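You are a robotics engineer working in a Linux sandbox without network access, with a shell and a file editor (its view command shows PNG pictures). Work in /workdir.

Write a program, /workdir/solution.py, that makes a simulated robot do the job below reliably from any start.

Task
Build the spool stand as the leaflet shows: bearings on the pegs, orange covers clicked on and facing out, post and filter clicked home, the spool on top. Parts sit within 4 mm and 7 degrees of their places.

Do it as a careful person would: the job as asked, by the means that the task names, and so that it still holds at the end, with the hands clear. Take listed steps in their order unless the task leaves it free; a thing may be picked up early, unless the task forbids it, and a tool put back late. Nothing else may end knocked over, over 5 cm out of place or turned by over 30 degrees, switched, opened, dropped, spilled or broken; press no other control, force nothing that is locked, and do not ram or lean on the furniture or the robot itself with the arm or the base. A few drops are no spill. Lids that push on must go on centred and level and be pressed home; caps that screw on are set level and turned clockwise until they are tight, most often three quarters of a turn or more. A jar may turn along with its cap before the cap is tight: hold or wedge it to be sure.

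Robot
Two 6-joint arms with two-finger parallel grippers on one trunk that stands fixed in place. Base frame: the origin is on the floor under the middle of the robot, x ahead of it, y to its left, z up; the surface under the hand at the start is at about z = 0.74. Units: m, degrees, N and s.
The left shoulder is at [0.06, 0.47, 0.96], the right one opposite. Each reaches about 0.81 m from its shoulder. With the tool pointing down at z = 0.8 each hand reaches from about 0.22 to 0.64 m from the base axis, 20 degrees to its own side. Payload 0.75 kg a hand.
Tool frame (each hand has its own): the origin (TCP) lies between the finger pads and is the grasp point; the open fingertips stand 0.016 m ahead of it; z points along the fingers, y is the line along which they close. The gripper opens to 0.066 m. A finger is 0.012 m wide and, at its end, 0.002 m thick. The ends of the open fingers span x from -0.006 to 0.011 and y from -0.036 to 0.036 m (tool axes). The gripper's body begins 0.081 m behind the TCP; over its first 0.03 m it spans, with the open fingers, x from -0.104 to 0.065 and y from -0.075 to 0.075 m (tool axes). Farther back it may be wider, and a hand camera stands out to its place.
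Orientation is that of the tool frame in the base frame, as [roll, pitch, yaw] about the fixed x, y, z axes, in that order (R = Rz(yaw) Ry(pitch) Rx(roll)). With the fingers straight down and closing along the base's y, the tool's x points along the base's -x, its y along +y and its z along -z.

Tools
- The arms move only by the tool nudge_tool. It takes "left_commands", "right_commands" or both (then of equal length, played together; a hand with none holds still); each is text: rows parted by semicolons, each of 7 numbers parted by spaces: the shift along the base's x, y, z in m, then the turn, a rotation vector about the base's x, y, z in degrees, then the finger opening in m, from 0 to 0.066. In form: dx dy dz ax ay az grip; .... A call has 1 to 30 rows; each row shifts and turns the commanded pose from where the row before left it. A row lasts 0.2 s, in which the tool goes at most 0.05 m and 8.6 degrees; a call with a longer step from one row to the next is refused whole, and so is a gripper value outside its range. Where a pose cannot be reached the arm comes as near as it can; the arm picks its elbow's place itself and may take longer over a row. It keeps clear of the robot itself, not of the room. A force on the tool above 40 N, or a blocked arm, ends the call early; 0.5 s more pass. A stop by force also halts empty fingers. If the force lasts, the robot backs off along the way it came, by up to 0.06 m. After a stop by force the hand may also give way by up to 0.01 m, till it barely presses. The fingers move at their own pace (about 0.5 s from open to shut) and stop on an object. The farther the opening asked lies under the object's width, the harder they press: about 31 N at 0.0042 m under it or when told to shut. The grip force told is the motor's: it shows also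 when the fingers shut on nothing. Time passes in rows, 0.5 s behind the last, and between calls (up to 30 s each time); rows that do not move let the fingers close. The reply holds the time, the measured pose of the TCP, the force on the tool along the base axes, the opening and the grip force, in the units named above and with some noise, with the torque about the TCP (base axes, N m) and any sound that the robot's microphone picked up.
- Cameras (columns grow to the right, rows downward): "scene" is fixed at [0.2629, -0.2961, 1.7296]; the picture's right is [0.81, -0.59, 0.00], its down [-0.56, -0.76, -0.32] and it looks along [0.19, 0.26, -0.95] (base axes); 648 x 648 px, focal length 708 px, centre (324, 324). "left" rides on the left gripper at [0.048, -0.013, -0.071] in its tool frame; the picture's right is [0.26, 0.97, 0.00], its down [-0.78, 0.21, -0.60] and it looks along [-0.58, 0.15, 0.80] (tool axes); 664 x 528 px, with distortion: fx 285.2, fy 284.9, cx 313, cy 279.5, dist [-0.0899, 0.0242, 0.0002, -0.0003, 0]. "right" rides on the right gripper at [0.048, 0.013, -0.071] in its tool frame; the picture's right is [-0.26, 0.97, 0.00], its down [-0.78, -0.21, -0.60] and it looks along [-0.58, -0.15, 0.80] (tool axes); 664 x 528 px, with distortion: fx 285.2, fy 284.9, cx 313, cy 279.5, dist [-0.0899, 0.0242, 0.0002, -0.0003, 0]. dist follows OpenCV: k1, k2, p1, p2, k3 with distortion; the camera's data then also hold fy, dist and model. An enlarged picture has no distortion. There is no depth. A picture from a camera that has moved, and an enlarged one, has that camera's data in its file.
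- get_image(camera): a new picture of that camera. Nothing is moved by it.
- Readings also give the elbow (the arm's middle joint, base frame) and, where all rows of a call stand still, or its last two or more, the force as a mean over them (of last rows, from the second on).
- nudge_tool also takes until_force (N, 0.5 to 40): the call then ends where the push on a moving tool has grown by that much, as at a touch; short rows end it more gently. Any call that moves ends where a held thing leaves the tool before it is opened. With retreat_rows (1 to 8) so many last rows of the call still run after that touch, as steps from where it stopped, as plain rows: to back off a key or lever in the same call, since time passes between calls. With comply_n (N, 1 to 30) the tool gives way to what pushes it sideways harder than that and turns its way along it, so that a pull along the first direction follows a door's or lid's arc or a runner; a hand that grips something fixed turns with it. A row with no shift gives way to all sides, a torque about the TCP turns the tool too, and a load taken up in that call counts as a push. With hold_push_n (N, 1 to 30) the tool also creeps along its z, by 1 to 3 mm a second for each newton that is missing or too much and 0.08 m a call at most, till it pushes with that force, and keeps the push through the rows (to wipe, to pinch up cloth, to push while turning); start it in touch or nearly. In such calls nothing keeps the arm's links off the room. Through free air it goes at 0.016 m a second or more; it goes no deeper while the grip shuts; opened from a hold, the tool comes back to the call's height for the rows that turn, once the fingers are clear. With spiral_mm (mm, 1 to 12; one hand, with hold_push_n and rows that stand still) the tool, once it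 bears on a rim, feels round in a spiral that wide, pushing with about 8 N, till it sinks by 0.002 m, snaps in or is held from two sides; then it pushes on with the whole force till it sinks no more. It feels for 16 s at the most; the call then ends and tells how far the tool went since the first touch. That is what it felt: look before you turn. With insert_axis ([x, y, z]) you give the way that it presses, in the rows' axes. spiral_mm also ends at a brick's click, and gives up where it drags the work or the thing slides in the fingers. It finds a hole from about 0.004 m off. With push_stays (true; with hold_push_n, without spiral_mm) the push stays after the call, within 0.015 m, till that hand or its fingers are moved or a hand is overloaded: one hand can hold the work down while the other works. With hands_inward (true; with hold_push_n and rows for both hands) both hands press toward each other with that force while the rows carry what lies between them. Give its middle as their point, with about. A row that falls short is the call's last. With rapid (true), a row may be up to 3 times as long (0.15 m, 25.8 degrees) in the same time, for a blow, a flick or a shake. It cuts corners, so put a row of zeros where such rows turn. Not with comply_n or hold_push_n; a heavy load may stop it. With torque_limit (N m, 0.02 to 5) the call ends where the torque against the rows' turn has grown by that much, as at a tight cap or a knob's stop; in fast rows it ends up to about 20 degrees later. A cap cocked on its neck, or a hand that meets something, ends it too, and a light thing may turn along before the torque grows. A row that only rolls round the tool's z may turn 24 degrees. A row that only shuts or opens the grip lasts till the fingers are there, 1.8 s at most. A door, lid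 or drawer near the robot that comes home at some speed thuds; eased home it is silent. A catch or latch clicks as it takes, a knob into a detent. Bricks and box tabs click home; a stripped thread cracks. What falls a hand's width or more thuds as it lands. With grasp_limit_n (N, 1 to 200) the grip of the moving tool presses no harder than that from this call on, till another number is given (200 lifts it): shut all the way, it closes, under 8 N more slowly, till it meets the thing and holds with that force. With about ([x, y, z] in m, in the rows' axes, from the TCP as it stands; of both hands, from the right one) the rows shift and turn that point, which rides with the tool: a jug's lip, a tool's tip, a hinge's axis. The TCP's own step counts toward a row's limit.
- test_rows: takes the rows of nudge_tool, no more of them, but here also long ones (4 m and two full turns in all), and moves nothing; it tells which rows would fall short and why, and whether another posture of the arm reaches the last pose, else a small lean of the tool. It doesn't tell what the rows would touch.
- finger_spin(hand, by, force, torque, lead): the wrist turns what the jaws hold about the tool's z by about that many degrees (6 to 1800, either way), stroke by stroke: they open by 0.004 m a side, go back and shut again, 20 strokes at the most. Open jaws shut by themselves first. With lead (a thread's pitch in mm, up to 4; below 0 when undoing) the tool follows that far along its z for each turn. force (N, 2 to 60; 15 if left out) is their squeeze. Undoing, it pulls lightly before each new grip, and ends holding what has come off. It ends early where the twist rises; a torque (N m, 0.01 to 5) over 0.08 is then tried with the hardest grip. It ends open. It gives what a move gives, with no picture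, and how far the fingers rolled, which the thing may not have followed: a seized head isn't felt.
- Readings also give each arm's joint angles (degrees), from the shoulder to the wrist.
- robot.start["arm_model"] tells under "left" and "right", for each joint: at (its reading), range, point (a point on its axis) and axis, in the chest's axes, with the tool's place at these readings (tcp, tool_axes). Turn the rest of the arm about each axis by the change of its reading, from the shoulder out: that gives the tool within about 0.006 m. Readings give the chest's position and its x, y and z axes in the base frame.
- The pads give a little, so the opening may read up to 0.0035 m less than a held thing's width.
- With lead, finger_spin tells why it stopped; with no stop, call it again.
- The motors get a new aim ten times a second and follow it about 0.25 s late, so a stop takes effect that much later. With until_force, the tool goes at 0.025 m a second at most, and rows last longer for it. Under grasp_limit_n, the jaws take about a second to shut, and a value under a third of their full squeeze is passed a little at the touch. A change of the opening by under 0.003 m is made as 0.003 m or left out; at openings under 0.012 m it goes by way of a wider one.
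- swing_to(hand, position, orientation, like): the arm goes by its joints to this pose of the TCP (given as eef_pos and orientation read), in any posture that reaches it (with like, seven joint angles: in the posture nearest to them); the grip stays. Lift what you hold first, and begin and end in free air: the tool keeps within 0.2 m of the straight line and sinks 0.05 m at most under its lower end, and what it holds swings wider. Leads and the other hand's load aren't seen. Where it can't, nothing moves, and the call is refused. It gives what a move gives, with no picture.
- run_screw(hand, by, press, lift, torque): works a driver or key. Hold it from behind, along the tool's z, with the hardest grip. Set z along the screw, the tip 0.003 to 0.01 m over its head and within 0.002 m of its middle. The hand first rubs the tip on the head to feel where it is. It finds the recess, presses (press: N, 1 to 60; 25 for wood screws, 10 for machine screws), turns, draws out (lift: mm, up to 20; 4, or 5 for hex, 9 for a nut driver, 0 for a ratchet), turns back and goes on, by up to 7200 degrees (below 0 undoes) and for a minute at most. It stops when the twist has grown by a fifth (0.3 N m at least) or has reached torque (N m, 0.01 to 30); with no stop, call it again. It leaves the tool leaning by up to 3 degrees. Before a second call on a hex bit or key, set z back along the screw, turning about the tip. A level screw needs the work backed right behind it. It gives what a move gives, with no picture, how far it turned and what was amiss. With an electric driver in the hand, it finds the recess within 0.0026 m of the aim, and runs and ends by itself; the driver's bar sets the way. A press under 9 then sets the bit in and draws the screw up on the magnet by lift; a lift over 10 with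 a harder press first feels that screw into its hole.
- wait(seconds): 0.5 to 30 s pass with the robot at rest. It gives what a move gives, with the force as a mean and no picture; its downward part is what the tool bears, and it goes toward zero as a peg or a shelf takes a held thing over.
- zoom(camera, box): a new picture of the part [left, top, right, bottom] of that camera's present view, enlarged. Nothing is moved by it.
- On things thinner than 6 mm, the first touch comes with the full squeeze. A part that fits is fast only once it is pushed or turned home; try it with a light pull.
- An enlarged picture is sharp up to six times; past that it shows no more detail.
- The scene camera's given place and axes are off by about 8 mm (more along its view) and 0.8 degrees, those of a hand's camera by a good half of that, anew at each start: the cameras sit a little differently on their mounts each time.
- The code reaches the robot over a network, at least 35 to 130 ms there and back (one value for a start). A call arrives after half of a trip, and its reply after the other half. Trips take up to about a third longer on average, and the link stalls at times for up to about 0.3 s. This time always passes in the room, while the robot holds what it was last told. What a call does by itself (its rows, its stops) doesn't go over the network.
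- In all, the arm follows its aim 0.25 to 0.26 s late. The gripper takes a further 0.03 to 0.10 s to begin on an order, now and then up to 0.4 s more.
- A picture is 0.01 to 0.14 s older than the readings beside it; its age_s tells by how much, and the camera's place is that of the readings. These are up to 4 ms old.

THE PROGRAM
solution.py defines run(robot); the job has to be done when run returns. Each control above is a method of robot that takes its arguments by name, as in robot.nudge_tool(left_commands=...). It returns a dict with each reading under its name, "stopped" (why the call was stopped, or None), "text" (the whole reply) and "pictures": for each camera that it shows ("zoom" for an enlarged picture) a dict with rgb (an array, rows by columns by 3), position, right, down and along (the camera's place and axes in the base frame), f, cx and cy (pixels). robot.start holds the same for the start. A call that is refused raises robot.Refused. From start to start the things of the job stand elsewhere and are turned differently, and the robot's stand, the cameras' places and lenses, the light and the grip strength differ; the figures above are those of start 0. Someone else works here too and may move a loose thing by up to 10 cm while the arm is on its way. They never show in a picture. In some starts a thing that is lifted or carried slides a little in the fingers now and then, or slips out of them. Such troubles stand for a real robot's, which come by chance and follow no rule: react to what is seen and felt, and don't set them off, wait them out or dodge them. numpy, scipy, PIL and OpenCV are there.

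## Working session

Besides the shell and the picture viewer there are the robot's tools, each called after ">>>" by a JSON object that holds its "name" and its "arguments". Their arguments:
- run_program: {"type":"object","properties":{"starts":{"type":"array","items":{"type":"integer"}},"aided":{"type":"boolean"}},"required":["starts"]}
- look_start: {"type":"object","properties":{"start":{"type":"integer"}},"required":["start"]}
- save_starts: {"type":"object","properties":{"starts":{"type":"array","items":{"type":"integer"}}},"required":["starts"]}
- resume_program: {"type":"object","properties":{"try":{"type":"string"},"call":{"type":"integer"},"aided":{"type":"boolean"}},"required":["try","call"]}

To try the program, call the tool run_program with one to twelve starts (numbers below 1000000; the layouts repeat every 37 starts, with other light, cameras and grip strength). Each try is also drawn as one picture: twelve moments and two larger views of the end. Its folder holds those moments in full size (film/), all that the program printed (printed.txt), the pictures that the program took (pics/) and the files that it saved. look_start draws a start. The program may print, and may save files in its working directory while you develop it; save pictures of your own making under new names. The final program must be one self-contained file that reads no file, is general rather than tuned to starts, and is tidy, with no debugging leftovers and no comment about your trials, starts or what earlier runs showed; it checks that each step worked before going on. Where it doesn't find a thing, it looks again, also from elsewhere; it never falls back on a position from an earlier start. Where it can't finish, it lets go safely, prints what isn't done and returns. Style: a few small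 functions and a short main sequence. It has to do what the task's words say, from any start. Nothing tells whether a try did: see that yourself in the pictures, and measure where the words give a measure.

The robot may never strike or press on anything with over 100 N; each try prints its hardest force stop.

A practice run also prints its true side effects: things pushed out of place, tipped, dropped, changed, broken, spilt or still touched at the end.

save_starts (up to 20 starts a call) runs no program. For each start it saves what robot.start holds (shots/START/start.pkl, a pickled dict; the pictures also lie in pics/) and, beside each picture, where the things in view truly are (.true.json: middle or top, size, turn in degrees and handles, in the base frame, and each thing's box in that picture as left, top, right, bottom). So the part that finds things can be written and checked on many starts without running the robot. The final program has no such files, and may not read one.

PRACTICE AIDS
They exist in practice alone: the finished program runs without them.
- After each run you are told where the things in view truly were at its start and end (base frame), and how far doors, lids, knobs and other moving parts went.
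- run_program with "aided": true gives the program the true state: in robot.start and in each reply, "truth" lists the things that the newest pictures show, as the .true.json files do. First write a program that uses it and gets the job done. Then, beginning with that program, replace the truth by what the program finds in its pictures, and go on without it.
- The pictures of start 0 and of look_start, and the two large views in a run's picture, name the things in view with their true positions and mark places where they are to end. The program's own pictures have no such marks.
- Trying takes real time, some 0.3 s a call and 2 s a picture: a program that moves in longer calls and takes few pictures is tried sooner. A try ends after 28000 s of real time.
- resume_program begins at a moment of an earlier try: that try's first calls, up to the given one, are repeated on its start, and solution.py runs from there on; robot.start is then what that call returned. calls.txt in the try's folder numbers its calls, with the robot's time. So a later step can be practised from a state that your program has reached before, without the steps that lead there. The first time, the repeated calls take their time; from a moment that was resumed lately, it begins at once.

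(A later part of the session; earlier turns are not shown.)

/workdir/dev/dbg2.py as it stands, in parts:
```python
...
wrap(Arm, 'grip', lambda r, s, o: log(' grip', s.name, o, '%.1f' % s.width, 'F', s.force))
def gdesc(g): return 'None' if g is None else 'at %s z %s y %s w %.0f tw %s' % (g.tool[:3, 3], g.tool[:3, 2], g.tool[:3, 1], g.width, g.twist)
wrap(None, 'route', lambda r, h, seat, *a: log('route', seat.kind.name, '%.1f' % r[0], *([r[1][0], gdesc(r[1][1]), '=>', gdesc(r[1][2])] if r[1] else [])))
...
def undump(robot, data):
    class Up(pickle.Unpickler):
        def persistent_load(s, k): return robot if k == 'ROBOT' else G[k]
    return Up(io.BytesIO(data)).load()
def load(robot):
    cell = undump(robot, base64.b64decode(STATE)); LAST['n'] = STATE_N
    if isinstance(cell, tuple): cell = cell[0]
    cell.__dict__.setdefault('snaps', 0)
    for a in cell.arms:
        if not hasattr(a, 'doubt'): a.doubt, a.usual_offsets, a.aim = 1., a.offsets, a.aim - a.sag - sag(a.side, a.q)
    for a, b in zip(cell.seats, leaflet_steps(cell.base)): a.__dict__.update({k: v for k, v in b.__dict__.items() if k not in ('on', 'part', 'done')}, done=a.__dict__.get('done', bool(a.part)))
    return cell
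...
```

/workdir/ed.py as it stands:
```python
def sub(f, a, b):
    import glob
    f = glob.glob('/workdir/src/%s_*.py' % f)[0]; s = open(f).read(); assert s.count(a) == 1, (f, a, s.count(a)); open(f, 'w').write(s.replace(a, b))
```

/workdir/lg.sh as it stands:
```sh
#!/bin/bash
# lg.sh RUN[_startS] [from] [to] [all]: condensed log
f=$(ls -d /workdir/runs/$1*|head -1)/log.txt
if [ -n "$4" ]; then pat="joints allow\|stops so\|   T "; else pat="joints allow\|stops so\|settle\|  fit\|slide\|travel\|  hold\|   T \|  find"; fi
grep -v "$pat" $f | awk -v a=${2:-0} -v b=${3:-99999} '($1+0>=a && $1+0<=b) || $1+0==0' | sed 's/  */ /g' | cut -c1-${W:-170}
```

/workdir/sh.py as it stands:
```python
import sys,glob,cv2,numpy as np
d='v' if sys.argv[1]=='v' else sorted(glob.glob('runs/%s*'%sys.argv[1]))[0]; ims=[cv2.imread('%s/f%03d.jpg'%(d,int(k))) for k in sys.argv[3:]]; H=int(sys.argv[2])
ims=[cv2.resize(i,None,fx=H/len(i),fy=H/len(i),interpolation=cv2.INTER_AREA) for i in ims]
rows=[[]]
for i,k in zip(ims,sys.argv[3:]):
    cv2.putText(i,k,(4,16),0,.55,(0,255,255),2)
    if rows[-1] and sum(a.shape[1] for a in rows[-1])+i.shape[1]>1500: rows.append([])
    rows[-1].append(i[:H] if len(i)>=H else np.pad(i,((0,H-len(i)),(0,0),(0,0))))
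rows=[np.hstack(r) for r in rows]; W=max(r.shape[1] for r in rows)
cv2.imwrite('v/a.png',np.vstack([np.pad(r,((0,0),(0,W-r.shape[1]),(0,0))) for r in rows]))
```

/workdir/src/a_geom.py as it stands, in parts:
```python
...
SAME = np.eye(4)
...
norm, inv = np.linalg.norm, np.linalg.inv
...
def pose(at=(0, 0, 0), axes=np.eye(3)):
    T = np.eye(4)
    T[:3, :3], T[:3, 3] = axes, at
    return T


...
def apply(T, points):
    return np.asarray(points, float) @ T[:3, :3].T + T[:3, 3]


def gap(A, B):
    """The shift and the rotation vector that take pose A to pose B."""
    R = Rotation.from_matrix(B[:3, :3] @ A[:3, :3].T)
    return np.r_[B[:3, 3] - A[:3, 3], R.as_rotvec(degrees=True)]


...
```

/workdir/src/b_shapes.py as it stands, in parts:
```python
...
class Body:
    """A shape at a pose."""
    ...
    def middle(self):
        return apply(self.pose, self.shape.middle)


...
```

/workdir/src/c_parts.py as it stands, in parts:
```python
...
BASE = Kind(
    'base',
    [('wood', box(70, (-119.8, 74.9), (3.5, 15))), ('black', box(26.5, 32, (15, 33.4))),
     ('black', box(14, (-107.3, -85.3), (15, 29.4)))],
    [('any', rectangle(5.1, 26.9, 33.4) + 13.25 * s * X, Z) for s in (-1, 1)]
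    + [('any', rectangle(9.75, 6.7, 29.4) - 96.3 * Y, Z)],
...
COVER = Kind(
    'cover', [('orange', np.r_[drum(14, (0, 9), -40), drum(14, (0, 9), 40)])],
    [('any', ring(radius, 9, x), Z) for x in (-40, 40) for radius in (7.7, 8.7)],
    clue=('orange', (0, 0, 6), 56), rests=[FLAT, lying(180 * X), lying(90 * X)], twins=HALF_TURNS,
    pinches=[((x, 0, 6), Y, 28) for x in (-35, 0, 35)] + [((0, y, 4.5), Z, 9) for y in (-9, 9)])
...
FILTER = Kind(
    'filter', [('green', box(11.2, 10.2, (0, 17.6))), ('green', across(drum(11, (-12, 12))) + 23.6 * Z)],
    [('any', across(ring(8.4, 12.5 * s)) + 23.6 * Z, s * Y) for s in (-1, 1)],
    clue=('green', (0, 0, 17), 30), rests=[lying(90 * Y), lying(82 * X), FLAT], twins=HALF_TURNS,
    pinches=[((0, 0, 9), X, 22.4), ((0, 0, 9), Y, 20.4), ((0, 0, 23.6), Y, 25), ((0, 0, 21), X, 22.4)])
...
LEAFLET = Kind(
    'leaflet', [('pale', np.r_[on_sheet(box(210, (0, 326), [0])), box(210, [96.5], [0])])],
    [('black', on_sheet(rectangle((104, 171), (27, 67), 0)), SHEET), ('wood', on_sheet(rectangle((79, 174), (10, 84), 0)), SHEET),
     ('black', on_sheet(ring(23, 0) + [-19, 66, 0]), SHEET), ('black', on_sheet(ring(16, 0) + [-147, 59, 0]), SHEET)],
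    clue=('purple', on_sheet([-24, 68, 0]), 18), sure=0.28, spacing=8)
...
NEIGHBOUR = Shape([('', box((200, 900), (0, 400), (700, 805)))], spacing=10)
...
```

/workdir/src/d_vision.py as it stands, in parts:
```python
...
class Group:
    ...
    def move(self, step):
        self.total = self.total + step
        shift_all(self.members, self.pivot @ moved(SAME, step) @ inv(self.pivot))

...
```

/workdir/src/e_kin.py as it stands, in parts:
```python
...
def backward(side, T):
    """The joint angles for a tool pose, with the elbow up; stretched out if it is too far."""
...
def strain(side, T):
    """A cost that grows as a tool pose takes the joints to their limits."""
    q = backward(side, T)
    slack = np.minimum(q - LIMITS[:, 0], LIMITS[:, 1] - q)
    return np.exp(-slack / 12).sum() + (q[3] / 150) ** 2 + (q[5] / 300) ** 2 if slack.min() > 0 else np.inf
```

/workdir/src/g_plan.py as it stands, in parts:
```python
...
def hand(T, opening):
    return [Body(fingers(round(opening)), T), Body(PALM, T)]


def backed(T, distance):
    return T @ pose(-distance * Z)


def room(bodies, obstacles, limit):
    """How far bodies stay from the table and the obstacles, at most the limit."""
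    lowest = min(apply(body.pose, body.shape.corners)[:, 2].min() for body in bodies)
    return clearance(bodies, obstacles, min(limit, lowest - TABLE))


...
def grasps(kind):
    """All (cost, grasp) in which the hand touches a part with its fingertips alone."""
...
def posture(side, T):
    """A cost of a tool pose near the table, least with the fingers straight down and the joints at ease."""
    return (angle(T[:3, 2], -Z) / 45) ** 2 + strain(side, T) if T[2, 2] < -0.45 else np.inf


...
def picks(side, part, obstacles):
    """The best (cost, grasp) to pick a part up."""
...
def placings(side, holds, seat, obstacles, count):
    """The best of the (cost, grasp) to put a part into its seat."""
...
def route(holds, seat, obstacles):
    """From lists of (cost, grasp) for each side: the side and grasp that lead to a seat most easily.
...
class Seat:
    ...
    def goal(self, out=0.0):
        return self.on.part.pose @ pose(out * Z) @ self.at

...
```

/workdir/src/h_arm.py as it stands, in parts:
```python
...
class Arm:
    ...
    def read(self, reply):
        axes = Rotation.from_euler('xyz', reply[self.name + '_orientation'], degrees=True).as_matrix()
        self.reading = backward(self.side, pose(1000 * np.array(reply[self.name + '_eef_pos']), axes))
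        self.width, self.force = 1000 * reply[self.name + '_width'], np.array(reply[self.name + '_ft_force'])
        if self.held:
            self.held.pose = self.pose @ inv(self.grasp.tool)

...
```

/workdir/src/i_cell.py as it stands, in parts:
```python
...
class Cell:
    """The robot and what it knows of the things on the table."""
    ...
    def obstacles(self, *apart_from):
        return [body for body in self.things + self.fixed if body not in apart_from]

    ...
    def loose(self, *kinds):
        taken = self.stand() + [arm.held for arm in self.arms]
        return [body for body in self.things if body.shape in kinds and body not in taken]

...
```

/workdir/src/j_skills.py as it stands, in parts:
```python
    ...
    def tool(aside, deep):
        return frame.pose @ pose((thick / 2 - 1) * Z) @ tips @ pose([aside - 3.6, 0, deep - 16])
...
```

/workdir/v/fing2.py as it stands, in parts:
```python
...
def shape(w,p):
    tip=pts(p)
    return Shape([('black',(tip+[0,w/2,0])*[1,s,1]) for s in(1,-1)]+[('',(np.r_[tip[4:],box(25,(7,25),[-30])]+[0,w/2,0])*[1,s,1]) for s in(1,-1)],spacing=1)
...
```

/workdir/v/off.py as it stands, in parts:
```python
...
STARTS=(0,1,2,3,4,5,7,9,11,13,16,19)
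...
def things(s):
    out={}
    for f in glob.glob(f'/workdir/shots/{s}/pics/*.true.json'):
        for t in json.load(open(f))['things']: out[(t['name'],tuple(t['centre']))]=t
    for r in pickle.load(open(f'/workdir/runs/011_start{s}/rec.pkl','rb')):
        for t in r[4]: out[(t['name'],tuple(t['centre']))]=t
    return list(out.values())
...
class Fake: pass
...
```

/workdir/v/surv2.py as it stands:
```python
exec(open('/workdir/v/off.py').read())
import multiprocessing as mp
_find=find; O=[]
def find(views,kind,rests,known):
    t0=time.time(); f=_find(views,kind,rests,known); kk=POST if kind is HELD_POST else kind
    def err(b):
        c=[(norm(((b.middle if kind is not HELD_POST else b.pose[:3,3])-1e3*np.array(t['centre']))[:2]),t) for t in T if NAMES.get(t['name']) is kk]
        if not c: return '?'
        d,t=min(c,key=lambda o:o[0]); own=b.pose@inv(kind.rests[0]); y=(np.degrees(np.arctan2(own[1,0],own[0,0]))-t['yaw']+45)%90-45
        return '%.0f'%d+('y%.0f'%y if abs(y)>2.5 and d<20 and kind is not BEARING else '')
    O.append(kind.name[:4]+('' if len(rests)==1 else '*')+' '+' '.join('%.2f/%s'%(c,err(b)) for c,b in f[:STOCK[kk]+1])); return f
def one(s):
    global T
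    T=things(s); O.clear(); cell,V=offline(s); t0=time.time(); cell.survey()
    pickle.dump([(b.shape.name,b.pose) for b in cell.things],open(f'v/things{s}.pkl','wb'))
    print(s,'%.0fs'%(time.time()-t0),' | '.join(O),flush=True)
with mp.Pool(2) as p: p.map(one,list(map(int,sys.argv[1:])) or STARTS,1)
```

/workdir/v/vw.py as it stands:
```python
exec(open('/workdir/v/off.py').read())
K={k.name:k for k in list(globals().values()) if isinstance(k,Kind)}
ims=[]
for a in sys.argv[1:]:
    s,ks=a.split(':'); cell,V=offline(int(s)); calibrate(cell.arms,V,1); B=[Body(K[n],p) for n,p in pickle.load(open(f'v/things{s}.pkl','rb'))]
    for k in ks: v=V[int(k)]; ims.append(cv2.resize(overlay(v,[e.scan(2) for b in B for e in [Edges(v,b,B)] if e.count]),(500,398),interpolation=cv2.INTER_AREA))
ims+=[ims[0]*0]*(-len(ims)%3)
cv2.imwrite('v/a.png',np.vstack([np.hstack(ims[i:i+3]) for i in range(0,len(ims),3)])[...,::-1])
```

```bash
cd /workdir; ./lg.sh 027 0 9999 all | cut -c1-190 | head -120
```

```text
 854 2 route post 1.1 1 at [ 3.6 -0. 60. ] z [-0. 0. -1.] y [0. 1. 0.] w 16 tw 0 => None
 855 2 travel right [ 305.1 -274.1 855.4] miss [-0.5 -1. -3.5 -0.1 0.3 -0.3] q [ 38. 6. 126. 0. 48. -45.]
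 856 2 fit f001 pos 0.90 hol 0.82 pos[ 0.2 2. -0. -0.1 0. 1. ] R[ 1.4 -0. -1.1 0.1 -0.6 0.1]
 857 2 slide right [ 305.2 -272. 827.4] miss [ 0.1 -0.7 0.7 0. 0. 0.1] F [0.9 1. 4.4]
 857 2 settle right True miss [ 0.1 -0.7 0.7 0. 0. 0.1] F [0.9 1. 4.4]
 858 2 fit f002 pos 0.92 hol 0.85
 859 2 slide right [ 305.4 -271.5 805.4] miss [-1. 0.4 0.5 -0.1 0.1 0.1] F [0.4 0.3 4.1]
 860 2 settle right True miss [ 0.3 0.7 0.8 -0.1 -0.3 -0. ] F [ 3.1 3.4 -3.1]
 861 2 fit f003 pos 0.90 hol 0.87
 861 2 settle right True miss [ 0.3 0.9 0.1 -0.4 -0.2 0.4] F [ 3.1 3.4 -3.1]
 862 2 grip right 0 14.9 F [-2.4 -1.8 -0.7]
 863 2 slide right [ 305.7 -272.1 825.4] miss [ 1.6 0.8 2.7 0.3 -0.5 0.3] F [-0.3 0.4 -8.4]
 864 2 slide right [ 307.3 -271.3 863.1] miss [1. 0.9 1. 0.2 0. 0.1] F [ 0.9 -0.8 -7.5]
 865 3 fit f004 pos 0.80 pos[ 0.9 -0.1 -0.4 -0.7 -0.8 0. ]
 865 3 hold right at [ 4.7 0.2 59.6] z [-0. -0. -1.] y [-0. 1. -0.] w 16 tw 0
 865 3 route post 0.5 1 at [ 4.7 0.2 59.6] z [-0. -0. -1.] y [-0. 1. -0.] w 16 tw 0 => None
 866 3 travel right [ 464.9 -147.9 881.9] miss [ 1. -2.6 -0.5 -0.2 -0.5 -0.2] q [ 39. 37. 69. -1. 74. -41.]
 867 4 fit f005 bas 0.93 fra 0.85 fra 0.74 bea 0.54 cov 0.89 bea 0.38 bea 0.64 cov 0.91 pos 0.76 fra[-0.3 2. 0.9 2.3 -0.7 -1.7] fra[-0.2 -0. 1.1 2.3 -0.1 0.5]
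 868 4 travel left [517.6 48.1 944.6] miss [ 0.4 0.2 5.3 0. -0.2 0. ] q [25. 49. 70. 96. 71. 57.]
 869 4 slide right [ 464.2 -148.6 835.1] miss [ 2.1 -0.3 2.2 0.2 0. -0.4] F [2. 1.6 3.8]
 870 5 fit f006 bas 0.81 fra 0.18 fra 0.39 bea 0.25 cov 0.74 cov 0.64 fra[ 0.5 -0.2 2.5 3.8 0.4 -0.4] fra[-1. 0.1 -0.2 16.9 -0.4 -0.4] L[-0.6 0.3 2. 0. 0.4 -0.3]
 872 6 fit f007 bas 0.79 fra 0.37 fra 0.43 bea 0.56 cov 0.87 bea 0.32 cov 0.40 pos 0.68 fin 0.81 fra[ 0.5 -0.2 1.4 3.2 0.1 0.7] fra[-0.2 1.4 -1.4 17.5 -0.2 -0.2] L[-0.9 -
 872 6 MISS [ 0.2 -1.6 23.6 -0.2 -0.5 -0.3] tilt 1 0
 873 6 slide right [ 464.3 -147.7 831.3] miss [ 0.2 2.1 1.7 0.2 -0. -0. ] F [-9.4 -8.6 1.6]
 877 7 settle right True miss [ 0.2 -0. -1. -0.3 -0.1 0.2] F [0. 0.7 0.7]
 879 8 fit f008 bas 0.87 fra 0.32 fra 0.44 bea 0.41 cov 0.89 bea 0.40 cov 0.64 pos 0.70 fin 0.74 fra[0.3 0.4 1.4 3.3 0.1 0.6] fra[-0.8 0.4 -0. 12.8 -0.2 -0.8]
 879 8 MISS [ 0. -0.2 16. -0. 0.3 -0.1] tilt 0 0
 881 8 settle right False miss [ 0.1 -0.1 2.2 -0.3 0. -0.1] F [-0.5 -0.5 4.4]
 883 10 fit f009 bas 0.83 fra 0.34 fra 0.48 bea 0.43 cov 0.91 bea 0.48 cov 0.60 pos 0.74 fin 0.74 fra[0.3 0.5 1.3 3.2 0.3 0.6] fra[-0.7 -0.4 -0.9 9.6 -0.3 -1. ]
 883 10 MISS [-0.1 -0.2 15.7 0.1 0.3 -0. ] tilt 0 0
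 885 10 settle right False miss [ 0.2 -0.1 2.4 -0.3 0.2 -0. ] F [-1.1 -0.8 4.1]
 887 12 fit f010 bas 0.85 fra 0.32 fra 0.72 bea 0.47 cov 0.91 bea 0.41 cov 0.67 pos 0.75 fin 0.74 fra[0.2 0.7 1.3 3.1 0.4 0.7] fra[-0.9 -1.2 -0.3 6.2 -0.3 -1.4]
 887 12 MISS [-0.1 -0.3 15.6 0.3 0.2 -0. ] tilt 0 0
 889 12 settle right False miss [ 0.5 0.2 1.8 -0.1 0.2 -0. ] F [1.6 2. 4.9]
 891 13 fit f011 bas 0.82 fra 0.30 fra 0.75 bea 0.47 cov 0.90 bea 0.42 cov 0.68 pos 0.75 fin 0.78 fra[0.2 0.8 1.2 3. 0.4 0.7] fra[-1. -1.2 -0.4 6. -0.2 -1.5]
 891 13 MISS [ 0.5 -0.8 15.2 0.2 0.1 0. ] tilt 0 0
 893 13 settle right True miss [ 0.6 -0.1 0.1 -0.1 0.2 0. ] F [1.9 1.8 3.8]
 895 15 fit f012 bas 0.79 fra 0.35 fra 0.74 bea 0.47 cov 0.90 bea 0.44 cov 0.69 pos 0.78 fin 0.82 fra[0.2 0.8 1.2 3. 0.4 0.7] fra[-1. -1.1 -0.4 6.2 -0.2 -1.5]
 895 15 MISS [-0.4 -0.3 12.7 0.2 0.5 0.1] tilt 1 0
 897 15 settle right False miss [ 0.1 -0.3 1.4 -0.4 0.3 0.1] F [ 3.6 3.1 -0.7]
 899 16 fit f013 bas 0.84 fra 0.32 fra 0.74 bea 0.48 cov 0.91 bea 0.44 cov 0.71 pos 0.79 fin 0.82 fra[0.1 0.8 1.3 3.1 0.4 0.7] fra[-0.9 -1.1 -0.4 6.1 -0.2 -1.5]
 899 16 MISS [-0.4 -0.3 11.5 0.3 0.6 0. ] tilt 1 0
 901 16 settle right False miss [-0.3 -0.4 -0.6 -0.7 0.6 0. ] F [ 4.3 4.4 -4.5]
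 903 18 fit f014 bas 0.82 fra 0.33 fra 0.69 bea 0.45 cov 0.91 bea 0.44 cov 0.72 pos 0.77 fin 0.81 fra[0.1 0.9 1.3 3.1 0.4 0.7] fra[-1. -1.1 -0.4 6.2 -0.2 -1.5]
 903 18 MISS [-0.4 0.4 8.7 0.5 0.6 0.1] tilt 1 0
 904 18 settle right True miss [-0.2 -0.2 -0.4 -0.7 0.5 0. ] F [-5.2 -4.3 2. ]
 906 19 fit f015 bas 0.87 fra 0.31 fra 0.69 bea 0.32 cov 0.89 bea 0.47 cov 0.71 pos 0.77 fin 0.76 fra[0.1 0.9 1.3 3.1 0.4 0.7] fra[-1. -1.1 -0.4 6.1 -0.2 -1.5]
 906 19 MISS [-0.3 0. 5.3 0.4 0.8 0.1] tilt 1 0
 907 19 slide right [ 463.2 -147.8 820.6] miss [-0.3 0. -2.2 -0.2 -0. 0.3] F [15. 13.2 -5.1]
 909 21 fit f016 bas 0.84 fra 0.35 fra 0.71 bea 0.26 cov 0.90 bea 0.40 cov 0.73 pos 0.79 fin 0.73 fra[0.1 0.8 1.3 3.1 0.4 0.7] fra[-1. -1.1 -0.5 6.2 -0.2 -1.5]
 909 21 MISS [-0.3 0.3 4.1 -0.1 0.1 0.2] tilt 0 0
 910 21 slide right [ 463.2 -147.7 816.6] miss [ 0.3 0.1 0. -0.1 -0.1 -0.1] F [-11. -9.9 3. ]
 912 22 fit f017 bas 0.83 fra 0.34 fra 0.69 bea 0.35 cov 0.89 bea 0.39 cov 0.72 pos 0.78 fin 0.72 fra[0.2 0.9 1.3 3.1 0.4 0.7] fra[-1. -1.1 -0.4 6.2 -0.1 -1.4]
 912 22 MISS [ 0.2 -0. 2.1 -0.1 0.2 0. ] tilt 0 0
 913 22 slide right [ 463.4 -147.9 812.7] miss [ 0.1 0.2 3.7 0.1 -0.1 -0.1] F [-0.6 0.8 11.7]
 915 24 fit f018 bas 0.86 fra 0.40 fra 0.69 bea 0.26 cov 0.90 bea 0.43 cov 0.73 pos 0.78 fin 0.72 fra[0.1 0.8 1.4 3.1 0.4 0.7] fra[-1. -1.1 -0.5 6.2 -0.2 -1.5]
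 915 24 MISS [ 0.3 -0.1 1.6 -0.1 -0. -0.1] tilt 0 0
 916 24 slide right [ 463.4 -148. 808.7] miss [ 0.5 0.4 7.5 0.1 -0.2 0. ] F [ 0.8 0.9 15. ]
 918 25 fit f019 bas 0.82 fra 0.38 fra 0.69 bea 0.30 cov 0.92 bea 0.50 cov 0.72 pos 0.75 fin 0.74 fra[0.2 0.8 1.4 3.1 0.4 0.7] fra[-1. -1.1 -0.5 6.2 -0.1 -1.5]
 918 25 MISS [ 0.3 -0.1 1.7 0.2 0.3 -0.1] tilt 0 0
 919 25 slide right [ 463.6 -148.1 804.7] miss [ 0.5 1.2 11.2 0.3 -0.4 -0. ] F [ 0.1 1. 20.5]
 921 26 fit f020 bas 0.84 fra 0.38 fra 0.72 bea 0.29 cov 0.90 bea 0.45 cov 0.70 pos 0.78 fin 0.72 fra[0.2 0.8 1.3 3.1 0.4 0.7] fra[-1. -1. -0.5 6. -0.2 -1.5] pos[ 0.2 0. 
 921 26 MISS [ 0.1 -0.1 1.7 0.5 1.4 -0.1] tilt 1 0
 922 26 > heard: snap
 922 26 slide right [ 463.3 -148.2 800.4] miss [ 0.8 0.6 14.4 0.3 -0.4 -0.2] F [-3.6 -2. 26.9]
 924 27 fit f021 bas 0.88 fra 0.33 fra 0.75 bea 0.26 cov 0.91 bea 0.47 cov 0.71 pos 0.77 fin 0.70 fra[0.1 0.9 1.3 3. 0.4 0.7] fra[-0.9 -1. -0.7 6. -0.1 -1.4] pos[ 0.2 0. 
 924 27 MISS [-0.1 0.2 0.9 0.5 0.6 -0.1] tilt 1 0
 925 27 slide right [ 464. -147.5 814.7] miss [-0.2 0. 0.1 0. 0.1 0.1] F [-4.9 -3.4 4.1]
 926 27 grip right 24 24.0 F [-3.2 -2.7 1.2]
 927 27 slide right [ 462.2 -149. 859.8] miss [-1.5 -1.1 -5.3 -0.4 0.4 -0.1] F [ 4.4 4.5 -6.7]
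 929 29 fit f022 bas 0.83 fra 0.33 fra 0.44 bea 0.45 cov 0.87 bea 0.58 cov 0.28 pos 0.90 fin 0.89 bas[-0.2 1. -0. 0. -0. -0.1] fra[0.2 0.6 1.3 3. 0.3 0.7] fra[ 0.2 -0.1 -
 929 29 MISS [-0.1 0.3 0.8 0.8 0.2 -0.3] tilt 1 0
 929 29 DONE 8 post
 929 33 route filter inf
 929 33 TROUBLE there is no way to bring the filter to its seat < choose < fetch
 931 33 snap f023
 931 33 Traceback (most recent call last):
 File "solution.py", line 1584, in run
 try: experiment(robot)
 ~~~~~~~~~~^^^^^^^
 File "solution.py", line 1460, in run
 all(persist(cell, mount, seat) for seat in cell.seats if not seat.done)
 ~~~^^^^^^^^^^^^^^^^^^^^^^^^^^^^^^^^^^^^^^^^^^^^^^^^^^^^^^^^^^^^^^^^^^^^
 File "solution.py", line 1460, in <genexpr>
 all(persist(cell, mount, seat) for seat in cell.seats if not seat.done)
 ~~~~~~~^^^^^^^^^^^^^^^^^^^
 File "solution.py", line 1442, in persist
 step(cell, *subjects)
 ~~~~^^^^^^^^^^^^^^^^^
 File "solution.py", line 1521, in g
 r = f(*a, **k)
 File "solution.py", line 1406, in mount
 arm = fetch(cell, seat)
 File "solution.py", line 1521, in g
 r = f(*a, **k)
 File "solution.py", line 1204, in fetch
 side, grasp, _ = choose([route(holds[part], seat, cell.obstacles(part))], f'bring the {seat.kind.name} to its seat')
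 ~~~~~~^^^^^^^^^^^^^^^^^^^^^^^^^^^^^^^^^^^^^^^^^^^^^^^^^^^^^^^^^^^^^^^^^^^^^^^^^^^^^^^^^^^^^^^^^^^^^
 File "solution.py", line 689, in choose
 raise Trouble(f'there is no way to {purpose}')
 ~~~~~~~^^^^^^^^^^^^^^^^^^^^^^^^^^^^^^^^^
 File "solution.py", line 1551, in _init
 if MAXT[0] == 0: save(CELL[0], 'stop'); snap(CELL[0], None); raise RuntimeError('dev stop')
 ^^^^^^^^^^^^^^^^^^^^^^^^^^^^^^
RuntimeError: dev stop
```

```bash
cd /workdir && python3 - <<'EOF'
from ed import sub
sub('j', """                groups[-1].total = gap(SAME, inv(seat.goal()) @ seat.part.pose)
""", """                groups[-1].total = off = gap(SAME, inv(seat.goal()) @ seat.part.pose)
                groups[-1].move(np.clip(off / seat.play, -2.5, 2.5) * seat.play - off)
""")
EOF
cat > v/st.py <<'EOF'
# exec this to get load_state(path)
import sys,os,glob,json,pickle
os.chdir('/workdir/v')
for f in sorted(glob.glob('/workdir/src/*.py'))+['/workdir/dev/dbg2.py']: exec(open(f).read())
LOG=sys.stdout; LAST['replay']=1; LAST['n']=0
def save(*a): pass
def load_state(p):
    c=undump(None,open(glob.glob('/workdir/runs/'+p)[0],'rb').read()); return c[0] if isinstance(c,tuple) else c
EOF
cat > v/t2.py <<'EOF'
exec(open('/workdir/v/st.py').read())
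cell=load_state('027*/state_done8*'); seat=cell.seats[9]; part=cell.loose(FILTER)[0]; ob=cell.obstacles(part)
print(part.pose)
for side in (1,-1):
    P=picks(side,part,ob); print('picks',side,len(P))
    for c,g in P[:6]: print('  %.1f'%c,gdesc(g))
    L=placings(side,grasps(FILTER),seat,ob,10); print('placings',len(L))
    for c,g in L[:6]: print('  %.1f'%c,gdesc(g))
EOF
export OMP_NUM_THREADS=1 OPENBLAS_NUM_THREADS=1; python3 v/t2.py; python3 sh.py 027 400 23 21
```

```text
[[   0.     0.3    1.   388.1]
 [   0.     1.    -0.3 -251.6]
 [  -1.     0.     0.   750.7]
 [   0.     0.     0.     1. ]]
picks 1 9
  1.7 at [-9.5  0.  14. ] z [0.9 0.  0.5] y [ 0. -1.  0.] w 25 tw 0
  1.8 at [-13.1   0.   20.2] z [ 0.9 -0.   0.5] y [0. 1. 0.] w 25 tw 0
  2.0 at [-11.2   0.   13. ] z [0.9 0.  0.5] y [ 0. -1.  0.] w 25 tw 0
  2.2 at [-14.8   0.   19.2] z [ 0.9 -0.   0.5] y [0. 1. 0.] w 25 tw 0
  2.2 at [-6.9  0.  15.5] z [0.9 0.  0.5] y [ 0. -1.  0.] w 25 tw 0
  2.3 at [-10.5   0.   21.7] z [ 0.9 -0.   0.5] y [0. 1. 0.] w 25 tw 0
placings 10
  0.7 at [ 3.6 -0.  33.6] z [-0.  0. -1.] y [0. 1. 0.] w 25 tw 0
  0.7 at [ 0.9 -0.  34.2] z [ 0.3 -0.  -1. ] y [0. 1. 0.] w 25 tw 0
  0.8 at [-0.  -3.6 31. ] z [ 0.  0. -1.] y [ 1. -0.  0.] w 22 tw 0
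  0.9 at [ 3.6 -0.  36.6] z [-0.  0. -1.] y [0. 1. 0.] w 25 tw 0
  0.9 at [-0.  -3.6 34. ] z [ 0.  0. -1.] y [ 1. -0.  0.] w 22 tw 0
  0.9 at [ 0.1 -0.  37.1] z [ 0.3 -0.  -1. ] y [0. 1. 0.] w 25 tw 0
picks -1 0
placings 0
```

View /workdir/v/a.png

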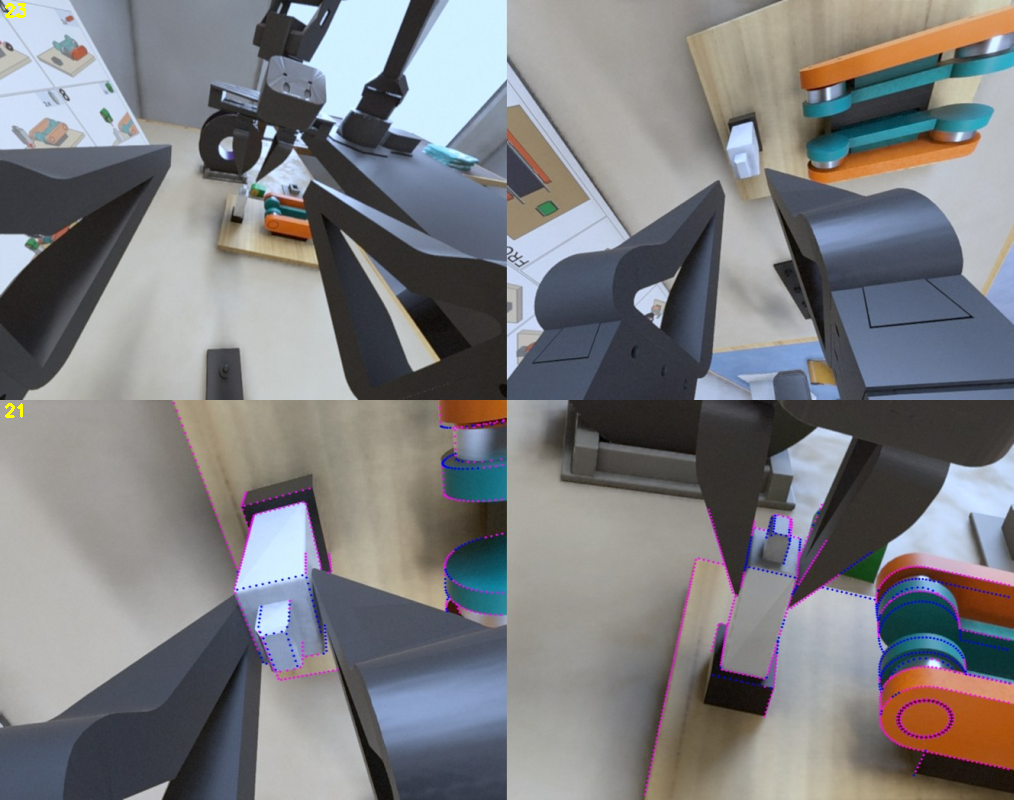

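```bash
cd /workdir && export OMP_NUM_THREADS=1 OPENBLAS_NUM_THREADS=1; cat > v/plan4.py <<'EOF'
exec(open('/workdir/v/off.py').read())
import multiprocessing as mp
K={k.name:k for k in list(globals().values()) if isinstance(k,Kind)}
def cell_of(s):
    r=Fake(); r.start=pickle.load(open(f'shots/{s}/start.pkl','rb')); cell=Cell(r)
    cell.things=[Body(K[n],p) for n,p in pickle.load(open(f'v/things{s}.pkl','rb'))]; cell.base.part=cell.loose(BASE)[0]
    cell.fixed.append(Body(NEIGHBOUR, pose((max(b.middle[1] for b in cell.things if b.shape is not LEAFLET) + 110) * Y))); return cell
ONLY=[int(a) for a in os.environ.get('ONLY','').split()] or range(11)
def one(s):
    cell=cell_of(s); o=[]
    for i,seat in enumerate(cell.seats):
        if not cell.loose(seat.kind): o.append(seat.kind.name[:3]+' missing'); cell.things.append(Body(seat.kind,seat.goal())); seat.part=cell.things[-1]; continue
        t0=time.time(); part=cell.loose(seat.kind)[0]
        if i in ONLY:
            holds = {part: {side: picks(side, part, cell.obstacles(part)) for side in (1, -1)} for part in cell.loose(seat.kind)}
            costs = sorted([(own[0][0], part) for part in holds for own in holds[part].values() if own],key=lambda o:o[0])
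            if not costs: o.append(seat.kind.name[:3]+' NOPICK')
            else:
                part=costs[0][1]; c,r=route(holds[part],seat,cell.obstacles(part)); w=''
                while r:
                    w+='RL'[r[0]<0]+('t' if r[1].twist else '')
                    if r[2] is None or len(w)>5: break
                    r=route({-r[0]:[(0,r[2])]},seat,cell.obstacles(part))[1]
                o.append('%s %s %.1f%s'%(seat.kind.name[:3],w,c,' (%.0fs)'%(time.time()-t0) if time.time()-t0>8 else ''))
        seat.part=part; part.pose=seat.goal()
    print(s,' | '.join(o),flush=True)
if __name__=='__main__' and 'NOMAIN' not in globals():
  with mp.Pool(2) as p: p.map(one,list(map(int,sys.argv[1:])) or STARTS,1)
EOF
python3 v/surv2.py 0 1 2 3 4 5 9 11 13 16 > /tmp/s.txt; tail -3 /tmp/s.txt | cut -c1-100; time python3 v/plan4.py
```

```text
11 42s base 0.71/6 0.09/351 | spoo 0.61/5 0.11/32 | leaf 0.49/? | rack 0.72/10 0.55/27 | fram 0.78/1
13 38s base 0.52/5 0.20/388 | spoo 0.66/7 | leaf 0.52/? 0.39/? | rack 0.70/10 | fram 0.80/8 0.75/8 |
16 40s base 0.73/1 0.11/726 | spoo 0.65/5 | leaf 0.54/? 0.17/? | rack 0.72/3 0.20/509 | fram 0.77/1 
1 fra LR 7.1 | fra LR 6.3 | bea LR 5.1 | bea LR 5.7 | cov LR 5.7 | bea LR 7.8 (8s) | bea LR 8.9 | cov  inf | pos R 2.2 | fil RLR 8.9 | spo R 1.4
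0 fra LR 5.9 | fra LR 6.8 | bea LR 4.9 | bea LR 5.7 | cov LR 5.7 | bea LR 5.8 | bea LR 6.2 | cov LR 7.1 | pos R 1.9 | fil RLR 7.5 | spo R 1.3
2 fra LR 5.6 | fra LR 10.0 | bea LR 5.9 (8s) | bea LR 5.5 (8s) | cov LR 5.6 | bea LR 5.9 | bea LR 6.7 | cov RLR 8.1 (9s) | pos R 1.7 | fil RLR 8.3 | spo R 1.1
4 fra LR 5.5 | fra LR 7.7 | bea LR 5.0 | bea LR 5.2 | cov LR 6.7 | bea LR 5.6 | bea LR 6.1 | cov RLR 9.5 (10s) | pos R 1.7 | fil R 5.0 | spo R 0.9
5 fra LR 5.8 | fra LR 6.0 | bea LR 6.1 (8s) | bea LR 6.3 | cov LR 6.5 | bea LR 6.5 | bea L 6.1 | cov LR 5.8 | pos R 1.0 | fil RLR 7.6 | spo R 1.2
Still running in the background as job /tmp/bash_jobs.1000/5b6266dfdbb4 (pid 6311).
```

```bash
sleep 200; cat /tmp/bash_jobs.1000/5b6266dfdbb4/stdout | tail -8
```

```text
5 fra LR 5.8 | fra LR 6.0 | bea LR 6.1 (8s) | bea LR 6.3 | cov LR 6.5 | bea LR 6.5 | bea L 6.1 | cov LR 5.8 | pos R 1.0 | fil RLR 7.6 | spo R 1.2
7 fra LR 5.6 | fra LR 6.4 | bea RLR 9.1 (216s) | bea LR 7.0 (11s) | cov LR 6.2 | bea LR 5.3 (11s) | bea LR 6.7 | cov RLR 8.1 (19s) | pos R 1.2 | fil missing | spo R 0.8
9 fra LR 6.1 | fra LtR 14.3 | bea LR 5.1 (9s) | bea LR 7.6 (11s) | cov LR 5.6 | bea LR 7.0 | bea LR 8.1 | cov LR 6.2 | pos R 1.0 | fil R 5.9 | spo R 1.0
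3 fra LR 6.0 | fra RLR 9.0 | bea RLR 8.8 (104s) | bea RLR 8.4 (194s) | cov LR 5.5 | bea RLR 9.0 (178s) | bea R 5.8 | cov NOPICK | pos R 1.0 | fil R 4.8 | spo R 0.8
11 fra LR 5.5 | fra LR 6.5 | bea LR 5.5 (10s) | bea LR 5.4 (10s) | cov LR 5.3 | bea LR 5.6 | bea LR 5.2 | cov LR 5.6 | pos R 1.3 | fil  inf | spo R 0.9
13 fra LR 5.9 | fra RL 8.4 | bea LR 5.9 (11s) | bea LR 6.4 | cov LR 5.9 | bea L 5.5 | bea LR 6.8 | cov LR 5.8 | pos R 1.0 | fil RLR 7.0 | spo R 1.1
19 fra LR 5.9 | fra LR 6.2 | bea LR 5.1 | bea LR 6.9 | cov LR 5.5 | bea LR 7.3 (11s) | bea LR 6.9 | cov RLR 8.5 (13s) | pos R 1.8 | fil RLR 7.8 | spo R 1.1
16 fra RLR 7.9 | fra LR 7.0 | bea RLR 9.2 (145s) | bea R 7.1 | cov RLR 8.0 (10s) | bea R 5.8 | bea LR 8.9 | cov LR 5.8 | pos R 1.1 | fil R 4.2 | spo R 0.9
```

```bash
cd /workdir && export OMP_NUM_THREADS=1 OPENBLAS_NUM_THREADS=1; cat > v/t3.py <<'EOF'
NOMAIN=1
exec(open('/workdir/v/plan4.py').read())
def gdesc(g): return 'at %s z %s y %s w %.0f tw %s' % (g.tool[:3, 3], g.tool[:3, 2], g.tool[:3, 1], g.width, g.twist)
def draw(cell,name):
    im=np.full((520,900,3),255,np.uint8)
    for b in cell.things+cell.fixed:
        p=apply(b.pose,b.shape.corners); u=np.int32(np.c_[400-p[:,1],700-p[:,0]]); cv2.polylines(im,[cv2.convexHull(u)],True,(0,0,0)); cv2.putText(im,getattr(b.shape,'name','')[:3],tuple(map(int,u.mean(0))),0,.4,(0,0,255))
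    return im
ims=[]
for a in sys.argv[1:]:
    s,k=map(int,a.split(':')); cell=cell_of(s)
    for i,seat in enumerate(cell.seats[:k]):
        parts=cell.loose(seat.kind)
        if seat.kind is COVER: parts.sort(key=lambda p:min([own[0][0] for side in (1,-1) for own in [picks(side,p,cell.obstacles(p))] if own]+[99]))
        seat.part=parts[0]; seat.part.pose=seat.goal()
    seat=cell.seats[k]; part=cell.loose(seat.kind)[0]; ob=cell.obstacles(part); print(a,part.pose[:3].T); ims.append(draw(cell,a))
    for side in (1,-1):
        P=picks(side,part,ob); print('picks',side,len(P))
        for c,g in P[:4]: print('  %.1f'%c,gdesc(g))
        L=placings(side,grasps(part.shape),seat,ob,10); print('placings',len(L))
        for c,g in L[:4]: print('  %.1f'%c,gdesc(g))
cv2.imwrite('v/a.png',np.vstack(ims))
EOF
python3 v/t3.py 1:7 3:7
```

```text
1:7 [[ -1.    0.2   0. ]
 [ -0.2  -1.   -0. ]
 [  0.   -0.    1. ]
 [503.2  -8.2 740. ]]
picks 1 28
  3.7 at [39.4  0.  20.8] z [-0.5  0.  -0.9] y [ 0. -1.  0.] w 28 tw 0
  3.7 at [45.6  0.  17.2] z [-0.5  0.  -0.9] y [0. 1. 0.] w 28 tw 0
  5.1 at [43.1  0.  19.2] z [-0.7  0.  -0.7] y [ 0. -1.  0.] w 28 tw 0
  5.9 at [35.4  0.  21.4] z [-0.3  0.  -1. ] y [ 0. -1.  0.] w 28 tw 15
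placings 0
picks -1 33
  2.9 at [35.4  0.  21.4] z [-0.3  0.  -1. ] y [ 0. -1.  0.] w 28 tw 0
  3.0 at [42.4  0.  19.6] z [-0.3  0.  -1. ] y [0. 1. 0.] w 28 tw 0
  3.1 at [39.4  0.  20.8] z [-0.5  0.  -0.9] y [ 0. -1.  0.] w 28 tw 0
  3.3 at [45.6  0.  17.2] z [-0.5  0.  -0.9] y [0. 1. 0.] w 28 tw 0
placings 0
3:7 [[ -0.1   1.   -0. ]
 [ -1.   -0.1   0. ]
 [  0.    0.    1. ]
 [642.5 -61.8 739.6]]
picks 1 0
placings 10
  0.9 at [-3.6 22.   4.5] z [-0. -1.  0.] y [0. 0. 1.] w 9 tw 0
  0.9 at [-3.6 19.   4.5] z [-0. -1.  0.] y [0. 0. 1.] w 9 tw 0
  1.1 at [-3.6 24.   4.5] z [-0. -1.  0.] y [0. 0. 1.] w 9 tw 0
  1.2 at [-0.1 22.5  4.5] z [-0.3 -1.   0. ] y [0. 0. 1.] w 9 tw 0
picks -1 0
placings 0
```

View /workdir/v/a.png

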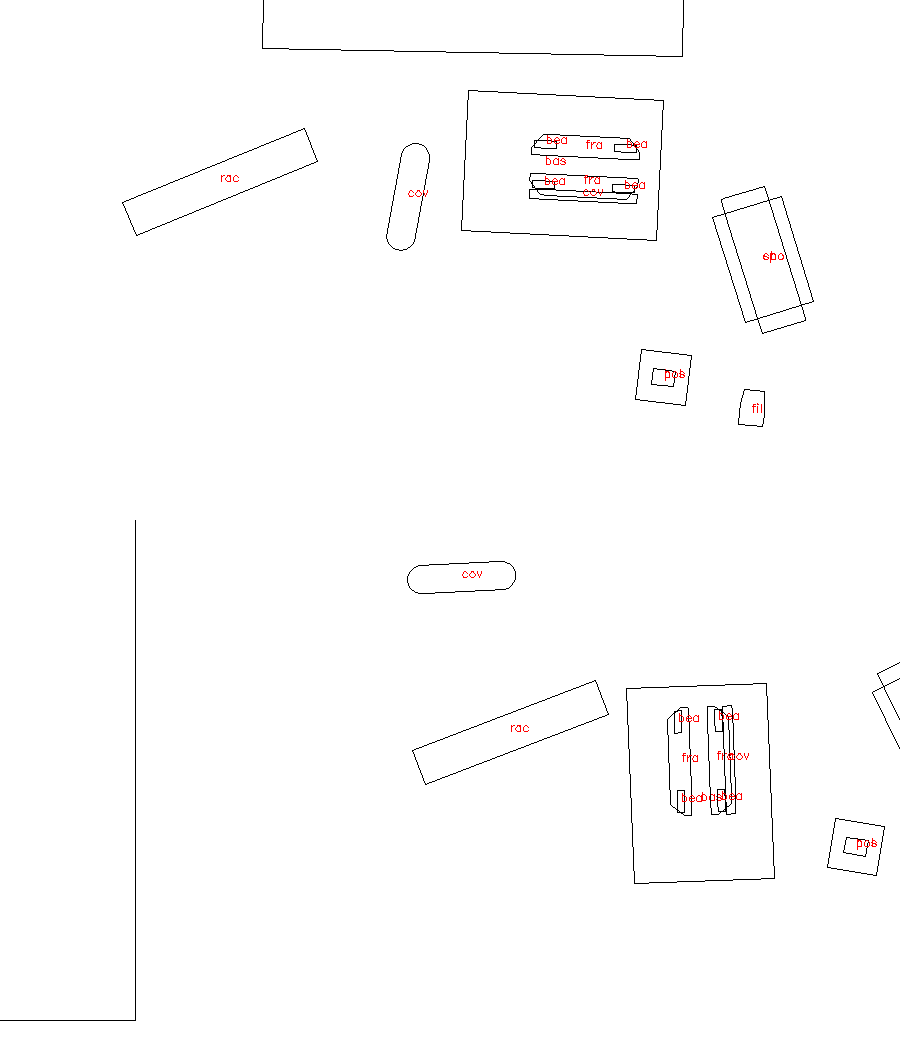

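```bash
cd /workdir && export OMP_NUM_THREADS=1 OPENBLAS_NUM_THREADS=1; cat > v/t4.py <<'EOF'
import sys; sys.argv=['','1:7']
exec(open('/workdir/v/t3.py').read())
print(seat.goal()[:3].T, cell.base.part.pose[:3,3])
for c,g in sorted(grasps(COVER),key=lambda o:o[0]+posture(1,seat.goal()@o[1].tool))[:6]:
    T=seat.goal(1)@g.tool; S=seat.goal(13)@g.tool
    print(gdesc(g),'%.1f'%posture(1,T),backward(1,T),strain(1,S),backward(1,S),strain(1,backed(T,50)),[ (getattr(b.shape,'name','f'),round(r,1)) for b in ob for r in [room(hand(T,g.width+6),[b],6)] if r<6])
EOF
python3 v/t4.py | tail -11; python3 - <<'EOF'
import glob,json
for s in range(20):
    T={}
    for f in glob.glob(f'/workdir/shots/{s}/pics/*.true.json'):
        for t in json.load(open(f))['things']: T[(t['name'],tuple(t['centre']))]=t
    print(s,' | '.join('%s %d %d y%d'%(t['name'].split()[-1][:4],1e3*t['centre'][0],1e3*t['centre'][1],t['yaw']) for t in T.values() if t['name'] in('stand base',) or (t['name'] in ('frame cover','roller frame','ball bearing','dust filter','guide post','small spool') and (t['centre'][0]>.58 or t['centre'][0]<.26))))
EOF
```

```text
placings 0
[[   0.     1.     0. ]
 [  -0.    -0.     1. ]
 [   1.    -0.     0. ]
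 [ 558.5 -186.   789.6]] [ 533.4 -184.7  740.1]
at [ 0.9 19.6  4.5] z [ 0.3 -1.   0. ] y [ 0.  0. -1.] w 9 tw 0 0.5 [ 24.9  50.9  58.8  14.8  64.  -68. ] 0.5389926583097113 [ 24.3  53.6  53.5  14.5  66.6 -67.9] 0.3340458190883586 [('leaflet', np.float64(3.0)), ('frame', np.float64(3.8))]
at [0.9 1.6 4.5] z [ 0.3 -1.   0. ] y [ 0.  0. -1.] w 9 tw 0 0.6 [ 24.9  52.5  59.3  15.1  61.9 -68.6] 0.5821929147175556 [ 24.3  55.1  54.   14.8  64.6 -68.5] 0.34575053539762834 [('base', np.float64(0.0)), ('leaflet', np.float64(2.8)), ('frame', np.float64(-3.1))]
at [-6.1 17.7  4.5] z [ 0.3 -1.   0. ] y [0. 0. 1.] w 9 tw 0 0.6 [ 24.3  50.3  60.3  15.   63.2 111.1] 0.6019669830857669 [ 23.7  52.9  55.2  14.7  65.8 111.2] 0.41272322814637397 [('leaflet', np.float64(2.9)), ('frame', np.float64(3.4))]
at [-6.1 -0.3  4.5] z [ 0.3 -1.   0. ] y [0. 0. 1.] w 9 tw 0 0.7 [ 24.3  51.9  60.8  15.3  61.2 110.4] 0.6422914860730271 [ 23.7  54.5  55.7  15.   63.8 110.6] 0.4220519484348537 [('base', np.float64(0.0)), ('leaflet', np.float64(2.7)), ('frame', np.float64(-3.4))]
at [ 0.1 22.5  4.5] z [ 0.3 -1.   0. ] y [ 0.  0. -1.] w 9 tw 0 0.5 [ 24.8  50.5  58.8  14.8  64.3 -68. ] 0.5290333808797782 [ 24.3  53.2  53.6  14.5  66.9 -67.9] 0.3307254349437802 [('leaflet', np.float64(3.1)), ('frame', np.float64(4.2))]
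at [0.1 4.5 4.5] z [ 0.3 -1.   0. ] y [ 0.  0. -1.] w 9 tw 0 0.6 [ 24.8  52.1  59.4  15.   62.2 -68.6] 0.5696954240822415 [ 24.3  54.8  54.2  14.8  64.8 -68.5] 0.34119586049751116 [('base', np.float64(2.9)), ('leaflet', np.float64(2.9)), ('frame', np.float64(-3.9))]
0 base 531 -173 y-180 | cove 581 99 y-58
1 base 529 -160 y177
2 base 514 -238 y97
3 base 433 -296 y-88 | fram 624 -304 y-106 | cove 636 -58 y-87
4 base 475 -204 y148 | cove 246 -159 y-84 | cove 244 121 y89
5 base 446 -138 y-82
6 base 507 -273 y17
7 base 349 -263 y8
8 base 494 -167 y33
9 base 473 -193 y-121 | fram 655 148 y94
10 base 543 -252 y23
11 base 383 -115 y89
12 base 485 -214 y138 | cove 243 88 y96
13 base 419 -113 y3 | fram 593 -109 y171 | bear 590 131 y-69 | bear 609 82 y-69
14 base 558 -166 y-1 | fram 581 248 y-98
15 base 527 -205 y94 | bear 602 130 y-120
16 base 485 -295 y85 | bear 594 -9 y-108
17 base 481 -293 y166
18 base 418 -229 y90 | spoo 599 -422 y-18
19 base 495 -168 y179 | fram 255 280 y-85
```

```bash
cd /workdir && export OMP_NUM_THREADS=1 OPENBLAS_NUM_THREADS=1; cat > v/t5.py <<'EOF'
exec(open('/workdir/v/off.py').read())
for s in STARTS:
    L=[p for n,p in pickle.load(open(f'v/things{s}.pkl','rb')) if n=='leaflet']
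    print(s,[(p[:3,3],round(np.degrees(np.arctan2(p[1,0],p[0,0])))) for p in L],[(t['centre'],t['yaw'],t.get('size')) for t in things(s) if t['name']=='leaflet'])
EOF
python3 v/t5.py; python3 v/vw.py 1:145 19:45 0:4
```

```text
0 [(array([756.7, -98. , 740.2]), -93)] [([0.763, -0.087, 0.873], -89.0, [0.42, 0.193, 0.265])]
1 [(array([744.2, -73.9, 740. ]), 89)] [([0.731, -0.12, 0.873], -91.0, [0.42, 0.193, 0.265])]
2 [(array([ 842.3, -127.8,  740. ]), -78)] []
3 [(array([ 834.2, -230.8,  741. ]), -87)] []
4 [(array([ 779. , -172.7,  739.6]), -91)] [([0.773, -0.185, 0.873], -93.0, [0.42, 0.193, 0.265])]
5 [(array([ 765.1, -111.5,  739.5]), -106)] [([0.758, -0.115, 0.873], -107.0, [0.42, 0.193, 0.265])]
7 [(array([ 928.1, -211.3,  740.5]), 107)] [([0.76, -0.262, 0.873], -72.0, [0.42, 0.193, 0.265])]
9 [(array([ 744.6, -241.2,  738.9]), -93)] [([0.734, -0.224, 0.873], -92.0, [0.42, 0.193, 0.265])]
11 [(array([ 773.6, -113. ,  739.5]), -108)] [([0.759, -0.11, 0.873], -108.0, [0.42, 0.193, 0.265])]
13 [(array([ 785.3, -178.7,  739.6]), -86)] [([0.776, -0.178, 0.873], -87.0, [0.42, 0.193, 0.265])]
16 [(array([ 781.8, -313.4,  739.2]), -82)] [([0.772, -0.302, 0.873], -82.0, [0.42, 0.193, 0.265])]
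19 [] [([0.698, -0.12, 0.873], -91.0, [0.42, 0.193, 0.265])]
```

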